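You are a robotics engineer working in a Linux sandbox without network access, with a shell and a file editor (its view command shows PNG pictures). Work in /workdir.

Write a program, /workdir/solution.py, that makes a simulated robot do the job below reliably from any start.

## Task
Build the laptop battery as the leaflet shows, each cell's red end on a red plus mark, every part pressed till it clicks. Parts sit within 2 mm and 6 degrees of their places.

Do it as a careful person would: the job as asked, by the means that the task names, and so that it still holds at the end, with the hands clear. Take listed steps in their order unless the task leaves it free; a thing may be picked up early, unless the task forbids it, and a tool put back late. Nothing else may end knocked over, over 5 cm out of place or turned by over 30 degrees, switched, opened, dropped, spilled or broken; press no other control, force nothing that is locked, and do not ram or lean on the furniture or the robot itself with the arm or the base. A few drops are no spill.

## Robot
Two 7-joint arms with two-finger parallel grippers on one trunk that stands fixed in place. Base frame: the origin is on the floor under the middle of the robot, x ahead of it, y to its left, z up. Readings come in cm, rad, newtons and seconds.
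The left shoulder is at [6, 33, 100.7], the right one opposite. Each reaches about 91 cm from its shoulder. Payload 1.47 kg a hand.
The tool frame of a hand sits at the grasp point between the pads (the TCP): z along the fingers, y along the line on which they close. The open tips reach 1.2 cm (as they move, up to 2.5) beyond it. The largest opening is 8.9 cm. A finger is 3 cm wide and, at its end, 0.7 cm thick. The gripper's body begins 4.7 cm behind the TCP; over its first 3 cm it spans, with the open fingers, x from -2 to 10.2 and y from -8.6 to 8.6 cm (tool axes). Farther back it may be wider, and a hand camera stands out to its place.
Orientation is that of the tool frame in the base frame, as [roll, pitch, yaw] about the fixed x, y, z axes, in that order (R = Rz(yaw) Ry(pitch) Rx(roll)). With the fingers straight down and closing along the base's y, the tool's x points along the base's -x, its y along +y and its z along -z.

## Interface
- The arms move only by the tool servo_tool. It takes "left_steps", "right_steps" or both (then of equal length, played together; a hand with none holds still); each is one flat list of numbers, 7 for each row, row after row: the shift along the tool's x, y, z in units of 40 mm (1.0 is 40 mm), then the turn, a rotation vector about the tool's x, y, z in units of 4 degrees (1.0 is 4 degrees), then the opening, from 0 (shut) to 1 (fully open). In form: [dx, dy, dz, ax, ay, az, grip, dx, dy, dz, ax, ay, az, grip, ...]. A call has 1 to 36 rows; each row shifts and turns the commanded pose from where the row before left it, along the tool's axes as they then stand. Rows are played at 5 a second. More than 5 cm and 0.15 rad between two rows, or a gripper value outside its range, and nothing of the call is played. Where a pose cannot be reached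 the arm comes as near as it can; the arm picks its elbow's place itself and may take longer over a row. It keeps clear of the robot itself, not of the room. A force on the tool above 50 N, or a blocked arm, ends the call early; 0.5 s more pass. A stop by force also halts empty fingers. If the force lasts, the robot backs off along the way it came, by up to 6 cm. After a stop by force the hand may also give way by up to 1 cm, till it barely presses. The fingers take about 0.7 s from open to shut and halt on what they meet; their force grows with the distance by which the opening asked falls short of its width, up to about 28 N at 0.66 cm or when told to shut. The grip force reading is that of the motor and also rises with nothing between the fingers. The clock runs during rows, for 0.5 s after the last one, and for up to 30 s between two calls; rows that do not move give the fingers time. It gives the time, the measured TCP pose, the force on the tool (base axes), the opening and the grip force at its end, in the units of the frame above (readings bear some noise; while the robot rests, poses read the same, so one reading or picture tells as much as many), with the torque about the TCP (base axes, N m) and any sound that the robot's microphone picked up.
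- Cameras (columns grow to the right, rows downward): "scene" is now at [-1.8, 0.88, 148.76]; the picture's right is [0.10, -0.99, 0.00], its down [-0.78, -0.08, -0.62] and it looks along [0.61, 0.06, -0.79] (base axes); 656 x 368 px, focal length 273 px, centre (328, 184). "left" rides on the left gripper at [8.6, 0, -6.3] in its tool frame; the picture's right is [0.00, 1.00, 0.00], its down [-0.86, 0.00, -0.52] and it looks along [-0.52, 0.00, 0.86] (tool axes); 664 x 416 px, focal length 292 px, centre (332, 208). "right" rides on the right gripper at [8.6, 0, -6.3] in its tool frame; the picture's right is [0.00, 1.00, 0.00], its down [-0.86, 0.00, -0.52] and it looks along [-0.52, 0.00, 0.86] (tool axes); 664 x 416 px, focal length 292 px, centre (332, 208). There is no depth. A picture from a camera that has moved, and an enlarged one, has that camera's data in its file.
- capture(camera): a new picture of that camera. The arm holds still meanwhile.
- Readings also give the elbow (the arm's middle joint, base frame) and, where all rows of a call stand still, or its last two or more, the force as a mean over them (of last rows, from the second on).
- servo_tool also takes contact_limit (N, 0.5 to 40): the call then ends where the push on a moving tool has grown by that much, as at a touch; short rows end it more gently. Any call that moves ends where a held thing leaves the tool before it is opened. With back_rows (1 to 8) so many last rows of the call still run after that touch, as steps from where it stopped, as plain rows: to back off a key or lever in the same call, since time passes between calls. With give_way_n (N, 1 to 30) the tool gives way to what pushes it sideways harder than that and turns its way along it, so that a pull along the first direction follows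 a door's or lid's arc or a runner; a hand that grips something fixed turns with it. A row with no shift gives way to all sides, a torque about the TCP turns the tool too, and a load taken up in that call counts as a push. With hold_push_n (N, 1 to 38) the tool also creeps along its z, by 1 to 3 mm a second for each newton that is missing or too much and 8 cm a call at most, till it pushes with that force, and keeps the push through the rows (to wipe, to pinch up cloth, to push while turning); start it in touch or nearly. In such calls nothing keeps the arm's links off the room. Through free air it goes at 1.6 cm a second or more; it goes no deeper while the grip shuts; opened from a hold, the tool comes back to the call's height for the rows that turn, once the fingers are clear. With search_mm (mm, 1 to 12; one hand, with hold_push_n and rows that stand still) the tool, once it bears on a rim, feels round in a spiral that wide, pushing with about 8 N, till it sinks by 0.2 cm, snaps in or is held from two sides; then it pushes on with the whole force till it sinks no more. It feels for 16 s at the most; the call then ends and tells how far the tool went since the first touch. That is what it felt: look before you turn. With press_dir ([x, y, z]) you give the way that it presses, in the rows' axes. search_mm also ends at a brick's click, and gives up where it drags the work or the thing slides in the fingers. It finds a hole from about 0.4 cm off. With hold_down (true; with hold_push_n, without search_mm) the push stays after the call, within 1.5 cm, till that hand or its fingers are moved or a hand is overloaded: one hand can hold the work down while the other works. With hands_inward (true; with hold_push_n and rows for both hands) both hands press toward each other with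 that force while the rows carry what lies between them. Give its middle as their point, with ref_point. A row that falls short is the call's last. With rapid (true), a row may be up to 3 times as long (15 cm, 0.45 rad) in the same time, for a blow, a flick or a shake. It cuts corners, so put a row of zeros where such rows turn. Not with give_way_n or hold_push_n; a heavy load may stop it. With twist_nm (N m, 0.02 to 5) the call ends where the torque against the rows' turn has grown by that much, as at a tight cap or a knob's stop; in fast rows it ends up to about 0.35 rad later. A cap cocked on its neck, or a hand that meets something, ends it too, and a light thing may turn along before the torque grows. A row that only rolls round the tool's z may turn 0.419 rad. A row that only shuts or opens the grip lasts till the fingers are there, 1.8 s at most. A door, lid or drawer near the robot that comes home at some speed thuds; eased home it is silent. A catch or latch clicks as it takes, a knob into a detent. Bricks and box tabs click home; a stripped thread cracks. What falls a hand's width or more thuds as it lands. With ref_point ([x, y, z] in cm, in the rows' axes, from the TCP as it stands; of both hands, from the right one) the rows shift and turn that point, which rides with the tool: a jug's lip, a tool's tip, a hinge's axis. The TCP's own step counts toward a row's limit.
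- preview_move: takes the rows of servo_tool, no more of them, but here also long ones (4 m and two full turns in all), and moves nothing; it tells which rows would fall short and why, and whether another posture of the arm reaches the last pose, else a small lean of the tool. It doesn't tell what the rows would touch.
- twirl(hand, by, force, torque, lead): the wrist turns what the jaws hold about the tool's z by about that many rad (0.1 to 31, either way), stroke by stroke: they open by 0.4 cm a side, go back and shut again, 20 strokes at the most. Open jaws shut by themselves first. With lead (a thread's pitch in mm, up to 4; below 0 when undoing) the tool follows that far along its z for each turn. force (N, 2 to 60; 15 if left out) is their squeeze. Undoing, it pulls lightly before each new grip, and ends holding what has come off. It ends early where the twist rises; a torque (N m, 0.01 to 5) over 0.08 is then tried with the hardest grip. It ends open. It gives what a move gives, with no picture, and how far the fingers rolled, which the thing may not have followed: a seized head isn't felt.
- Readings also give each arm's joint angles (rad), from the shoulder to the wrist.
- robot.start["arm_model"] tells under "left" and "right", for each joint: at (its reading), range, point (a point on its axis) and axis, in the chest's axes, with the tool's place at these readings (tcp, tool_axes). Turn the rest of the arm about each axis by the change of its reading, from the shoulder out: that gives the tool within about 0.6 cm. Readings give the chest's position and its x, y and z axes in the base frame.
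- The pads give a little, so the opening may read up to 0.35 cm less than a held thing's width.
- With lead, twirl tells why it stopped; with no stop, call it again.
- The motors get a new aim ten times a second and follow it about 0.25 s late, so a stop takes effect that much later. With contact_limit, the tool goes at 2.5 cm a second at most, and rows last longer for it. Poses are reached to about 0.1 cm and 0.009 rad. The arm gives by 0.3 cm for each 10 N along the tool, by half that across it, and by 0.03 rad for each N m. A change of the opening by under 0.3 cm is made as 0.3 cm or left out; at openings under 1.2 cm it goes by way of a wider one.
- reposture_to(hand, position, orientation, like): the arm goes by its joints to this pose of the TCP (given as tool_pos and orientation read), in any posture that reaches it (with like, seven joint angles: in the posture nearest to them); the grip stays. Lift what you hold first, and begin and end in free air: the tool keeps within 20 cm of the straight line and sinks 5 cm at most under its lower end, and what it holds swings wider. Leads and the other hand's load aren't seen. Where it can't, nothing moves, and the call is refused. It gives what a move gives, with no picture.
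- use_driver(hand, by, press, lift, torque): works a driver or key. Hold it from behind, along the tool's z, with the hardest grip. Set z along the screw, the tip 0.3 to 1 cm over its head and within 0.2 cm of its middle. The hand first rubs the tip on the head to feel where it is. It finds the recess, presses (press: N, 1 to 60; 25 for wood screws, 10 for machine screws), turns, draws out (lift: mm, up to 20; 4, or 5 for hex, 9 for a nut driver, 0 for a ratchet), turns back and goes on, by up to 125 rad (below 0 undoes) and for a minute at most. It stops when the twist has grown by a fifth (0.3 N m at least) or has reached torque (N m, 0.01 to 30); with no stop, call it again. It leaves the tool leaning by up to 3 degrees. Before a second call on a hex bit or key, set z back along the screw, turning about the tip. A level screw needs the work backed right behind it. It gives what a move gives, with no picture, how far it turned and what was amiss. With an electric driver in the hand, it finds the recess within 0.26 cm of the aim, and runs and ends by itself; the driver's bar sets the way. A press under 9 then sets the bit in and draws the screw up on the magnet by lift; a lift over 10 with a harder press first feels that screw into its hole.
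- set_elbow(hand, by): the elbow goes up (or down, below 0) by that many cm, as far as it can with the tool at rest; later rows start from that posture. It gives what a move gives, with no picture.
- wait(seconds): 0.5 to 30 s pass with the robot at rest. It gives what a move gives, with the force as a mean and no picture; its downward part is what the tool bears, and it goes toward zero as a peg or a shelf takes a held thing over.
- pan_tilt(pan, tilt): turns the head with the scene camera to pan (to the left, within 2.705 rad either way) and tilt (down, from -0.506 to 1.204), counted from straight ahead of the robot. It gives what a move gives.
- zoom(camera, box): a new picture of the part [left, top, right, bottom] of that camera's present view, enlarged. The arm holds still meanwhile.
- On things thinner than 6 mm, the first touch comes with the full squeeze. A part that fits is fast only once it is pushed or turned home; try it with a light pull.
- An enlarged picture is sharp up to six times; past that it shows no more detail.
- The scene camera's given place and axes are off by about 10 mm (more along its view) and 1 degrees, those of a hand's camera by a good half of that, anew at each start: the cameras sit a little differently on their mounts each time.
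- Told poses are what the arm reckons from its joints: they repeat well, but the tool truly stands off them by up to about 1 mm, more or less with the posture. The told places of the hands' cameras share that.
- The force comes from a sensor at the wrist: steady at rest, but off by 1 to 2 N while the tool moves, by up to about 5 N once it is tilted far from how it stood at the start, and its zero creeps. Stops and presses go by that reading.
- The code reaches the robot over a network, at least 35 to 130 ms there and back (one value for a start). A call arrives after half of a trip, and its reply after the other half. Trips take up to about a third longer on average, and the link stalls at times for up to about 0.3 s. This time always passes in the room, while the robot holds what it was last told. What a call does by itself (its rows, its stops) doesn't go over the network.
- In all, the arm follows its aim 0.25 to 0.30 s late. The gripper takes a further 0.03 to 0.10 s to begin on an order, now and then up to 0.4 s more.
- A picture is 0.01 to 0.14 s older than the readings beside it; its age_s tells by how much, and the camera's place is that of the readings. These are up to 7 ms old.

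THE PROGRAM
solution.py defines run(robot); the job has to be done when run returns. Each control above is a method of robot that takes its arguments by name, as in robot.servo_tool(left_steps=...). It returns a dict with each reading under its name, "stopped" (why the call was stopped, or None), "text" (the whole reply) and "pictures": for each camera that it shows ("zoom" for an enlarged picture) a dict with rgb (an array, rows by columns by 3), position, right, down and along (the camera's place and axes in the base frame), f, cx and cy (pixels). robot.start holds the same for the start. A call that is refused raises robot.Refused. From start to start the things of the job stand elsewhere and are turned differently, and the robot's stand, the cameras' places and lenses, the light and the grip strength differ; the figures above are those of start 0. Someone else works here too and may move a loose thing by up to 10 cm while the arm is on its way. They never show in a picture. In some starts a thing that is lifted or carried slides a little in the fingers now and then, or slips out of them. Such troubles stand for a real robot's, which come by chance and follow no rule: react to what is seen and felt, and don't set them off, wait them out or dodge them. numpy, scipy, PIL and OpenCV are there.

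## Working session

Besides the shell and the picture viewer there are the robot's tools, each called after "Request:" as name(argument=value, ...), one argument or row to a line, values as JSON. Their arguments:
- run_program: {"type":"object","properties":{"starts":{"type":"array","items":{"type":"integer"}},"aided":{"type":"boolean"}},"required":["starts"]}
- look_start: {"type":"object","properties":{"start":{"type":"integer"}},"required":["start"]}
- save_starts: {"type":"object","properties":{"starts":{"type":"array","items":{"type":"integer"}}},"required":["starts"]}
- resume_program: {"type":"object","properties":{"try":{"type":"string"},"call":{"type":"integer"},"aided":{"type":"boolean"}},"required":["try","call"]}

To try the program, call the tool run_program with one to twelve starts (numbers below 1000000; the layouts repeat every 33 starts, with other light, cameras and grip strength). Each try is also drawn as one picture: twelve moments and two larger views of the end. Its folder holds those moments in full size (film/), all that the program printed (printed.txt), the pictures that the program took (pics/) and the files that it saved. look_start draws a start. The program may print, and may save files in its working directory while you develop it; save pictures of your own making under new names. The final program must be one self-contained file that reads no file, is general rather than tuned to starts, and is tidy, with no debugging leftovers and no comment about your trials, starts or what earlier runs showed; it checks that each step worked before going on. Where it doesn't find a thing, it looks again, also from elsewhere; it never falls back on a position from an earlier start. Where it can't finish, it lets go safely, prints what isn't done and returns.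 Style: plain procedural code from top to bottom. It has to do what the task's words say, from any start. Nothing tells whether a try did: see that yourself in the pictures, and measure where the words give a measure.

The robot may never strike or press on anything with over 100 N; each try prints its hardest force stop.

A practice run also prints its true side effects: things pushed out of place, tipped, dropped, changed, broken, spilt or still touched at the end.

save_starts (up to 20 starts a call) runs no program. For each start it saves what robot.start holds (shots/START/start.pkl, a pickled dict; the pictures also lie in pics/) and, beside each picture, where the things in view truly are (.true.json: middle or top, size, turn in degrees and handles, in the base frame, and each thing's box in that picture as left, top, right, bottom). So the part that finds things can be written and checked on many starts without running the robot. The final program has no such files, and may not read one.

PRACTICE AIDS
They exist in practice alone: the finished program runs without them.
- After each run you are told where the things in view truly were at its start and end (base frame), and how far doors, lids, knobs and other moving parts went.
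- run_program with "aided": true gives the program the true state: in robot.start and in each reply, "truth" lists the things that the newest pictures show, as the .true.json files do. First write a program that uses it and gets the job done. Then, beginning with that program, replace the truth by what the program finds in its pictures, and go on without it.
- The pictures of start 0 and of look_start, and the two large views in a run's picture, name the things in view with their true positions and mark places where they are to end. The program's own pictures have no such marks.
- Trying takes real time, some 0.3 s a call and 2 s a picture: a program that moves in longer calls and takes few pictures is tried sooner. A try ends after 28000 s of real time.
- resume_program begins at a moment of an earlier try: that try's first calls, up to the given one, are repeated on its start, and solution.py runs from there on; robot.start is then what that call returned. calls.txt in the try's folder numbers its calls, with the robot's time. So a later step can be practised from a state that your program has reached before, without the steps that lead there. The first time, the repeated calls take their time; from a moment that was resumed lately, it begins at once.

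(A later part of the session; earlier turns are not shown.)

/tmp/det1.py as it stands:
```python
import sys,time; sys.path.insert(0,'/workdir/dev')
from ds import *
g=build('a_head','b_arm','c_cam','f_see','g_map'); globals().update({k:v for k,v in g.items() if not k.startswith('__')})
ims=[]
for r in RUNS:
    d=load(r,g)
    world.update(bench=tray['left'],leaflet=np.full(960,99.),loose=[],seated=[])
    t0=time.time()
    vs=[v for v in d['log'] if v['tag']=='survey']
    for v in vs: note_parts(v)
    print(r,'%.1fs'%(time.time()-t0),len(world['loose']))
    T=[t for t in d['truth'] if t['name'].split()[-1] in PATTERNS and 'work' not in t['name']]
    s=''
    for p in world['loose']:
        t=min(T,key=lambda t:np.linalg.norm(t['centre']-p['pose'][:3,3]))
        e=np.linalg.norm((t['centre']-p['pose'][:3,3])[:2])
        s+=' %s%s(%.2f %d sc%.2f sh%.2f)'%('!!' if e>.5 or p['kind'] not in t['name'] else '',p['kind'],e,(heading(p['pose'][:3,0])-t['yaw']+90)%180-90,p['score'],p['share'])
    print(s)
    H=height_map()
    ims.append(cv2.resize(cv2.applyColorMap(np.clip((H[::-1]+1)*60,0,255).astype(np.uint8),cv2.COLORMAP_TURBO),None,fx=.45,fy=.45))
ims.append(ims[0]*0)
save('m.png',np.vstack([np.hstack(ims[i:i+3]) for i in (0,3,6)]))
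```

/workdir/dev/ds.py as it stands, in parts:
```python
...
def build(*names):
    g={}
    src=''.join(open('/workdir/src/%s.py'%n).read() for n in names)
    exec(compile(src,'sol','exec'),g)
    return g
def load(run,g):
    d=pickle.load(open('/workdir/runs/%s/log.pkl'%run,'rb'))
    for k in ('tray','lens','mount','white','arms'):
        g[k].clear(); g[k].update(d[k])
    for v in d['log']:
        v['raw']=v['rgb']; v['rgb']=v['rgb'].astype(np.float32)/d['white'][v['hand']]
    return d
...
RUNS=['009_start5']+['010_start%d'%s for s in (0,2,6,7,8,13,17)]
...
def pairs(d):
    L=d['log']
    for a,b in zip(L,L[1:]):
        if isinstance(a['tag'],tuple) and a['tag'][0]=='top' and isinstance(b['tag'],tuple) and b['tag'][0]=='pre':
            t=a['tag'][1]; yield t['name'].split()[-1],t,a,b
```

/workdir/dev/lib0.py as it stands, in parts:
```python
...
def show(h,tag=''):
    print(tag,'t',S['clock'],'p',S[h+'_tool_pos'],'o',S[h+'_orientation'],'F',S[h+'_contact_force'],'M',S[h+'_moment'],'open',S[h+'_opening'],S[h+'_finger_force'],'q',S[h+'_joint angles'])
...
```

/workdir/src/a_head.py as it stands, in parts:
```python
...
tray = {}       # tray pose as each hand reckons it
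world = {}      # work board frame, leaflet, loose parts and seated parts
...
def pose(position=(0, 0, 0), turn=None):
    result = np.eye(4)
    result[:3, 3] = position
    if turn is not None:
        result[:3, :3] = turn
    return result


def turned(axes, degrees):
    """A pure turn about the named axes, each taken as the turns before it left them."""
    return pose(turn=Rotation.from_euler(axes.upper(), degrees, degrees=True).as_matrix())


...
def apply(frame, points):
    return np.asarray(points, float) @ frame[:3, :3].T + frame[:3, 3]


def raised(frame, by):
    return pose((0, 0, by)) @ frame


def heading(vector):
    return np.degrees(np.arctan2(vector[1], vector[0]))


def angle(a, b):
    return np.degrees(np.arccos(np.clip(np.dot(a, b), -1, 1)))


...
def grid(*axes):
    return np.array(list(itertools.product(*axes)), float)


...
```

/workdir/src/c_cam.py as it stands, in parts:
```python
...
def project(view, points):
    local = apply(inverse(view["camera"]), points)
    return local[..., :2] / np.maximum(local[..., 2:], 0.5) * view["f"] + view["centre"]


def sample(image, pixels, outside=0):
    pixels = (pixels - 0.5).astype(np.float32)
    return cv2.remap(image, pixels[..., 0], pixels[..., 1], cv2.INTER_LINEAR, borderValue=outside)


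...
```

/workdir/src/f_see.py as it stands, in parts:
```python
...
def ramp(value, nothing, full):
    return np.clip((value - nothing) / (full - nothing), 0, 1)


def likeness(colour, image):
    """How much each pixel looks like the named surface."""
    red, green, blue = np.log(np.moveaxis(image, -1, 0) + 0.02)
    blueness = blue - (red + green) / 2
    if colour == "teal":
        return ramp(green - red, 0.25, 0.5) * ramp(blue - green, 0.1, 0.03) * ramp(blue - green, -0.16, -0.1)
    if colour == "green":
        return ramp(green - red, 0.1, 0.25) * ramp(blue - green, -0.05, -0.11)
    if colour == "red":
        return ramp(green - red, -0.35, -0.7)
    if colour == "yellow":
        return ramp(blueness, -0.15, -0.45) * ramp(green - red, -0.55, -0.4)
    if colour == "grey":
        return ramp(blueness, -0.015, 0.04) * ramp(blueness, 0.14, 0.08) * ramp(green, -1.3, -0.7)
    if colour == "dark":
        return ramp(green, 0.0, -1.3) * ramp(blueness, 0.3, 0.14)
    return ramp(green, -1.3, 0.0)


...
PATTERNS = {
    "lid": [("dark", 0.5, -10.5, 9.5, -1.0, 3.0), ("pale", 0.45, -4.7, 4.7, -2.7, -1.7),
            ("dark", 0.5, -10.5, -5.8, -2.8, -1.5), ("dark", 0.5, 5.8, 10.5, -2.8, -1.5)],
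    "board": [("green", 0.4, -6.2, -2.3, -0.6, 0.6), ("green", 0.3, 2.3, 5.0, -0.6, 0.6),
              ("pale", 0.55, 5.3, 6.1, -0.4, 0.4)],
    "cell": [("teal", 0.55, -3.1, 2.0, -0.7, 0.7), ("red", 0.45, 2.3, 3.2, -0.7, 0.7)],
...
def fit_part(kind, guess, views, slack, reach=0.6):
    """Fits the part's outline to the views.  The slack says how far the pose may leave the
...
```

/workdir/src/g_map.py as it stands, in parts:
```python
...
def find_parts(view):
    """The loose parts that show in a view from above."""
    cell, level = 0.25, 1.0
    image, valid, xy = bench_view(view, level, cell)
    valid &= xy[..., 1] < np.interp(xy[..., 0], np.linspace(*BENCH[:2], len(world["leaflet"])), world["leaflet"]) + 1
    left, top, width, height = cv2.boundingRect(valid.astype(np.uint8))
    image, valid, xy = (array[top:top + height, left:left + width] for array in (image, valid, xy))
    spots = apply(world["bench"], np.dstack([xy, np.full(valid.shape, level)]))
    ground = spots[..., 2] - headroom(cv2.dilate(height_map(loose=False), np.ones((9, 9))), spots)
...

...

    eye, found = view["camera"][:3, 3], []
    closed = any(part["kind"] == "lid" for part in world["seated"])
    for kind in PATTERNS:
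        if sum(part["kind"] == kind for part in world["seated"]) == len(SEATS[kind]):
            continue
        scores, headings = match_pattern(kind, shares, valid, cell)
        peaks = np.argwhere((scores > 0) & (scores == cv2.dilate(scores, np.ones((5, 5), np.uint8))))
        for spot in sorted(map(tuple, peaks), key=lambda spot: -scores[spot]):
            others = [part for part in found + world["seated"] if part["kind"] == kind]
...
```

```bash
cd /workdir; python3 - <<'EOF'
s=open('src/f_see.py').read()
s=s.replace("ramp(blueness, 0.008, 0.025) * ramp(blueness, 0.14, 0.08)","ramp(blueness, -0.015, 0.04) * ramp(blueness, 0.14, 0.08)")
open('src/f_see.py','w').write(s)
s=open('src/g_map.py').read()
a=s.index('    plain = valid &'); b=s.index('    eye, found =')
s=s[:a]+'''    shares = {colour: likeness(colour, image) * valid for pattern in PATTERNS.values() for colour, *_ in pattern}

    # The feet differ from the work board by a faint tint only, so the board's own tint is taken out.
    bare = valid & (np.ptp(image, axis=2) < 0.04 * image[..., 1]) & (np.abs(ground - world["bench"][2, 3]) < 0.2)
    weight = bare[..., None] + np.full(3, 1e-3, np.float32)
    tint = cv2.GaussianBlur(np.where(bare[..., None], image, 1) * weight, (0, 0), 4 / cell)
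    evened = image * cv2.GaussianBlur(weight, (0, 0), 4 / cell) / tint
    shares["grey"] = ramp(likeness("grey", evened), 0.42, 0.72) * ramp(evened[..., 1], 0.45, 0.55) * valid

'''+s[b:]
open('src/g_map.py','w').write(s)
EOF
python3 /tmp/det1.py | sed 's/ [a-z]*(0\.[012][0-9] -\?[0-3] sc0\.[345]. sh[0-9.]*)/ ./g'
cat > src/h_look.py <<'EOF'
def lying_poses(kind, rough):
    """The ways in which a part seen from above at this rough pose may lie."""
    level = pose(rough[:3, 3]) @ turned("z", heading(rough[:3, 0]))
    if kind in ("block", "foot"):
        turns = [turned("zyz", [toward, 28, yaw - toward]) for toward in range(0, 360, 60) for yaw in (-20, 20)]
        turns += [turned("z", yaw) @ side for yaw in (-25, 0, 25) for side in (pose(), turned("x", 90), turned("y", 90))]
    else:
        turns = [turned("y", pitch) for pitch in (0, -10, 10)]
    return [raised(level, rise) @ turn for rise in (0, -0.7) for turn in turns]


def settle(kind, frame):
    """Of the poses in which a round or plain part looks the same, the most upright one."""
    if kind == "cell":
        return frame @ turned("x", np.degrees(np.arctan2(-frame[2, 1], frame[2, 2])))
    return frame @ turned("x", 180) if kind == "foot" and frame[2, 2] < 0 else frame


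def locate(kind, rough, views):
    """The part's whole pose from views of several sides, and how well it fits them."""
    slack = (2, 2, 2, 0.1 if kind == "cell" else 30, 30, 30)
    frame, _ = max((fit_part(kind, guess, views, slack) for guess in lying_poses(kind, rough)), key=lambda fit: fit[1])
    frame, share = fit_part(kind, frame, views, slack, 0.25)
    return settle(kind, frame), share


def block_sense(frame, views):
    """Which way up and round the block lies, by its dark fins; None while they do not show."""
    across = np.linspace(-0.6, 0.6, 31)
    patches = [((0, 0, 1), grid(np.linspace(0.75, 1.25, 5), across, (0.8,))),
               ((1, 0, 0), grid((1.39,), across, np.linspace(0.2, 0.65, 5))),
               ((1, 0, 0), grid((1.39,), across, np.linspace(-0.7, -0.5, 3)))]
    scores = []
    options = [frame @ turned("zx", [yaw, roll]) for yaw in (0, 180) for roll in (0, 90, 180, 270)]
    for option in options:
        score = 0.0
        for (normal, points), sign in zip(patches, (1, 1, -1)):
            seen = []
            for view in views:
                pixels = project(view, apply(option, points))[None]
                sight = view["camera"][:3, 3] - option[:3, 3]
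                if angle(option[:3, :3] @ normal, sight / np.linalg.norm(sight)) < 68 and sample(view["free"], pixels).all():
                    red = sample(view["rgb"], pixels)[0, :, 0]
                    seen.append(red.std() / red.mean())
            if seen:
                score += sign * (ramp(max(seen), 0.05, 0.15) - 0.3)
        scores.append(score)
    second, best = np.argsort(scores)[-2:]
    return (options[best] if scores[best] > 0.6 and scores[best] > scores[second] + 0.5 else None), np.round(scores,1)
EOF
cat > /tmp/fit2.py <<'EOF'
import sys,time; sys.path.insert(0,'/workdir/dev')
from ds import *
g=build('a_head','b_arm','c_cam','f_see','g_map','h_look'); globals().update({k:v for k,v in g.items() if not k.startswith('__')})
out=[]
for r in RUNS:
    d=load(r,g)
    for k,t,a,b in pairs(d):
        world.update(bench=tray[a['hand']],leaflet=np.full(960,99.),loose=[],seated=[])
        f=[p for p in find_parts(a) if p['kind']==k]
        if not f: out.append('%s %s NOT FOUND'%(k,r)); continue
        p=min(f,key=lambda p:np.linalg.norm(p['pose'][:3,3]-t['centre']))
        t0=time.time()
        F,s=locate(k,p['pose'],[a,b]); e=''
        if k=='block':
            G,sc=block_sense(F,[a,b]); e=str(sc)
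            if G is not None: F=G
            else: e+=' NONE'
        P=np.array(t['centre'])-(0,0,.45*(k=='lid'))
        out.append('%-6s %-7s tilt %2d sh %.2f d %s tilt %.1f dyaw %.1f z %.2f %.1fs %s'%(k,r[4:],t['tilt'],s,np.round(F[:3,3]-P,2),angle(F[:3,2],(0,0,1)),(heading(F[:3,0])-t['yaw']+180)%360-180,F[2,3]-tray[a['hand']][2,3],time.time()-t0,e))
print('\n'.join(o for i,o in enumerate(sorted(out)) if not o.startswith(('cell','board')) or i%3==0 or 'NOT' in o))
EOF
python3 /tmp/fit2.py
```

```text
009_start5 5.2s 11
 . !!cell(0.57 1 sc0.41 sh0.37) foot(0.23 5 sc0.44 sh0.40) . . . . . . . .
010_start0 4.9s 11
 . . . . . . . . . . .
010_start2 5.0s 11
 . . . !!cell(0.88 0 sc0.42 sh0.48) . lid(0.12 0 sc0.28 sh0.86) . . !!cell(0.81 0 sc0.38 sh0.56) . foot(0.32 1 sc0.40 sh0.52)
010_start6 5.4s 11
 . . . . . !!cell(0.64 0 sc0.38 sh0.41) . . . . .
010_start7 8.0s 11
 . . . . . . foot(0.27 -6 sc0.48 sh0.57) . . . .
010_start8 7.5s 11
 . . . . . . block(0.39 -6 sc0.55 sh0.54) . . . .
010_start13 6.2s 11
 cell(0.45 0 sc0.40 sh0.40) . . . . . block(0.13 -24 sc0.55 sh0.51) . . . .
010_start17 5.9s 11
 . . . . . . !!foot(0.51 -28 sc0.41 sh0.74) lid(0.04 0 sc0.29 sh0.81) . . foot(0.22 5 sc0.46 sh0.56)
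block  start0  tilt  0 sh 0.97 d [-0.04  0.04  0.1 ] tilt 4.8 dyaw 0.2 z 0.92 2.1s [-0.3  0.   0.   0.   1.7  0.   0.   0. ]
block  start13 tilt 30 sh 0.99 d [ 0. -0. -0.] tilt 31.4 dyaw -0.1 z 0.73 1.0s [-0.3  0.1 -0.4 -0.   0.7  0.   0.   0. ]
block  start17 tilt  0 sh 0.98 d [ 0.1  -0.07  0.11] tilt 4.0 dyaw 0.5 z 0.90 0.9s [ 1.2  0.   0.   0.  -0.3  0.   0.   0. ]
block  start2  tilt  0 sh 0.97 d [ 0.03  0.04 -0.01] tilt 1.4 dyaw -0.2 z 0.86 1.7s [ 1.7  0.  -0.   0.  -0.3  0.   0.   0. ]
block  start5  tilt 90 sh 0.95 d [-0.07 -0.04  0.08] tilt 174.4 dyaw -0.1 z 0.12 1.0s [-0.2  0.   0.   0.  -0.3  0.   0.7  0. ]
block  start6  tilt  0 sh 0.97 d [-0.08  0.01  0.09] tilt 3.4 dyaw 0.3 z 0.95 1.6s [-0.3  0.   0.   0.   1.6  0.   0.   0. ]
block  start7  tilt  0 sh 0.99 d [ 0.06 -0.03  0.02] tilt 2.6 dyaw 0.1 z 0.86 1.7s [ 1.6  0.   0.   0.  -0.3  0.   0.   0. ]
block  start8  tilt 23 sh 0.90 d [ 0.03 -0.03  0.  ] tilt 22.2 dyaw 179.6 z 0.50 1.5s [ 0.4  0.  -0.  -0.   0.7  0.   0.   0. ] NONE
board  start13 tilt  0 sh 0.74 d [-0.01  0.19 -0.05] tilt 1.2 dyaw 0.2 z 1.08 0.3s 
board  start5  tilt  0 sh 0.75 d [ 0.05 -0.01 -0.1 ] tilt 0.4 dyaw -0.0 z 1.11 0.4s 
board  start8  tilt  0 sh 0.78 d [-0.08  0.06 -0.01] tilt 1.4 dyaw 0.0 z 1.15 0.3s 
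cell   start13 tilt  8 sh 0.79 d [-0.07  0.18 -0.08] tilt 0.0 dyaw -0.1 z 0.86 0.3s 
cell   start17 tilt  9 sh 0.85 d [ 0.    0.01 -0.  ] tilt 0.3 dyaw 0.5 z 0.89 0.3s 
cell   start2  tilt  9 sh 0.84 d [-0.03 -0.01 -0.05] tilt 0.4 dyaw 0.3 z 0.91 0.5s 
cell   start6  tilt  0 sh 0.83 d [ 0.03 -0.05  0.04] tilt 0.6 dyaw -0.2 z 1.00 0.6s 
cell   start6  tilt 68 sh 0.79 d [-0.06  0.06  0.03] tilt 0.6 dyaw -0.2 z 0.17 0.5s 
cell   start8  tilt  9 sh 0.84 d [-0.12  0.02 -0.09] tilt 0.3 dyaw 0.0 z 0.87 0.3s 
foot   start0  tilt  0 sh 0.83 d [0.02 0.03 0.07] tilt 5.1 dyaw 0.1 z 0.60 1.5s 
foot   start0  tilt  0 sh 0.93 d [ 0.09  0.03 -0.12] tilt 0.7 dyaw 0.5 z 0.48 1.6s 
foot   start13 tilt  0 sh 0.88 d [0.   0.04 0.12] tilt 3.4 dyaw -0.2 z 0.65 0.8s 
foot   start13 tilt  0 sh 0.96 d [-0.05  0.23 -0.06] tilt 1.0 dyaw -180.0 z 0.47 0.8s 
foot   start17 tilt  0 sh 0.93 d [-0.06  0.02 -0.01] tilt 2.0 dyaw 0.2 z 0.49 0.8s 
foot   start17 tilt 28 sh 0.90 d [ 0.06 -0.03 -0.01] tilt 27.8 dyaw 1.8 z 0.28 0.9s 
foot   start2  tilt  0 sh 0.87 d [-0.02  0.04  0.08] tilt 3.4 dyaw -179.8 z 0.64 1.5s 
foot   start2  tilt  0 sh 0.93 d [-0.03 -0.07 -0.01] tilt 47.0 dyaw 0.2 z 0.54 1.5s 
foot   start5  tilt  0 sh 0.92 d [-0.02  0.1  -0.03] tilt 0.3 dyaw 179.7 z 0.51 1.1s 
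foot   start5  tilt  0 sh 0.94 d [ 0.04 -0.02 -0.13] tilt 0.8 dyaw -179.5 z 0.48 1.0s 
foot   start6  tilt  0 sh 0.82 d [-0.13  0.16  0.4 ] tilt 31.7 dyaw 0.3 z 0.96 1.5s 
foot   start6  tilt  0 sh 0.93 d [-0.03  0.02 -0.01] tilt 0.8 dyaw 179.7 z 0.53 1.6s 
foot   start7  tilt  0 sh 0.93 d [-0.07  0.07 -0.22] tilt 2.9 dyaw 179.9 z 0.35 1.4s 
foot   start7  tilt 32 sh 0.86 d [ 0.09 -0.05 -0.09] tilt 33.1 dyaw -179.9 z 0.35 1.6s 
foot   start8  tilt  0 sh 0.90 d [-0.1   0.09 -0.01] tilt 0.5 dyaw -179.2 z 0.55 0.8s 
foot   start8  tilt  0 sh 0.97 d [0.03 0.05 0.18] tilt 4.4 dyaw 180.0 z 0.58 0.8s 
lid    start0  tilt  0 sh 0.95 d [ 0.08  0.01 -0.07] tilt 0.8 dyaw -0.0 z 0.69 0.6s 
lid    start13 tilt  0 sh 0.94 d [0.02 0.18 0.07] tilt 0.3 dyaw -0.0 z 0.75 0.4s 
lid    start17 tilt  0 sh 0.95 d [-0.06 -0.03  0.11] tilt 1.3 dyaw -0.1 z 0.76 0.4s 
lid    start2  tilt  0 sh 0.97 d [ 0.01 -0.1   0.04] tilt 0.7 dyaw 0.1 z 0.74 0.7s 
lid    start5  tilt  0 sh 0.98 d [ 0.04 -0.02 -0.01] tilt 0.2 dyaw 0.0 z 0.75 0.5s 
lid    start6  tilt  0 sh 0.91 d [0.01 0.08 0.09] tilt 0.8 dyaw 0.1 z 0.78 0.7s 
lid    start7  tilt  0 sh 0.94 d [-0.1   0.08 -0.02] tilt 1.1 dyaw 0.1 z 0.70 0.7s 
lid    start8  tilt  0 sh 0.89 d [0.02 0.03 0.27] tilt 2.4 dyaw -0.2 z 0.82 0.4s 
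```

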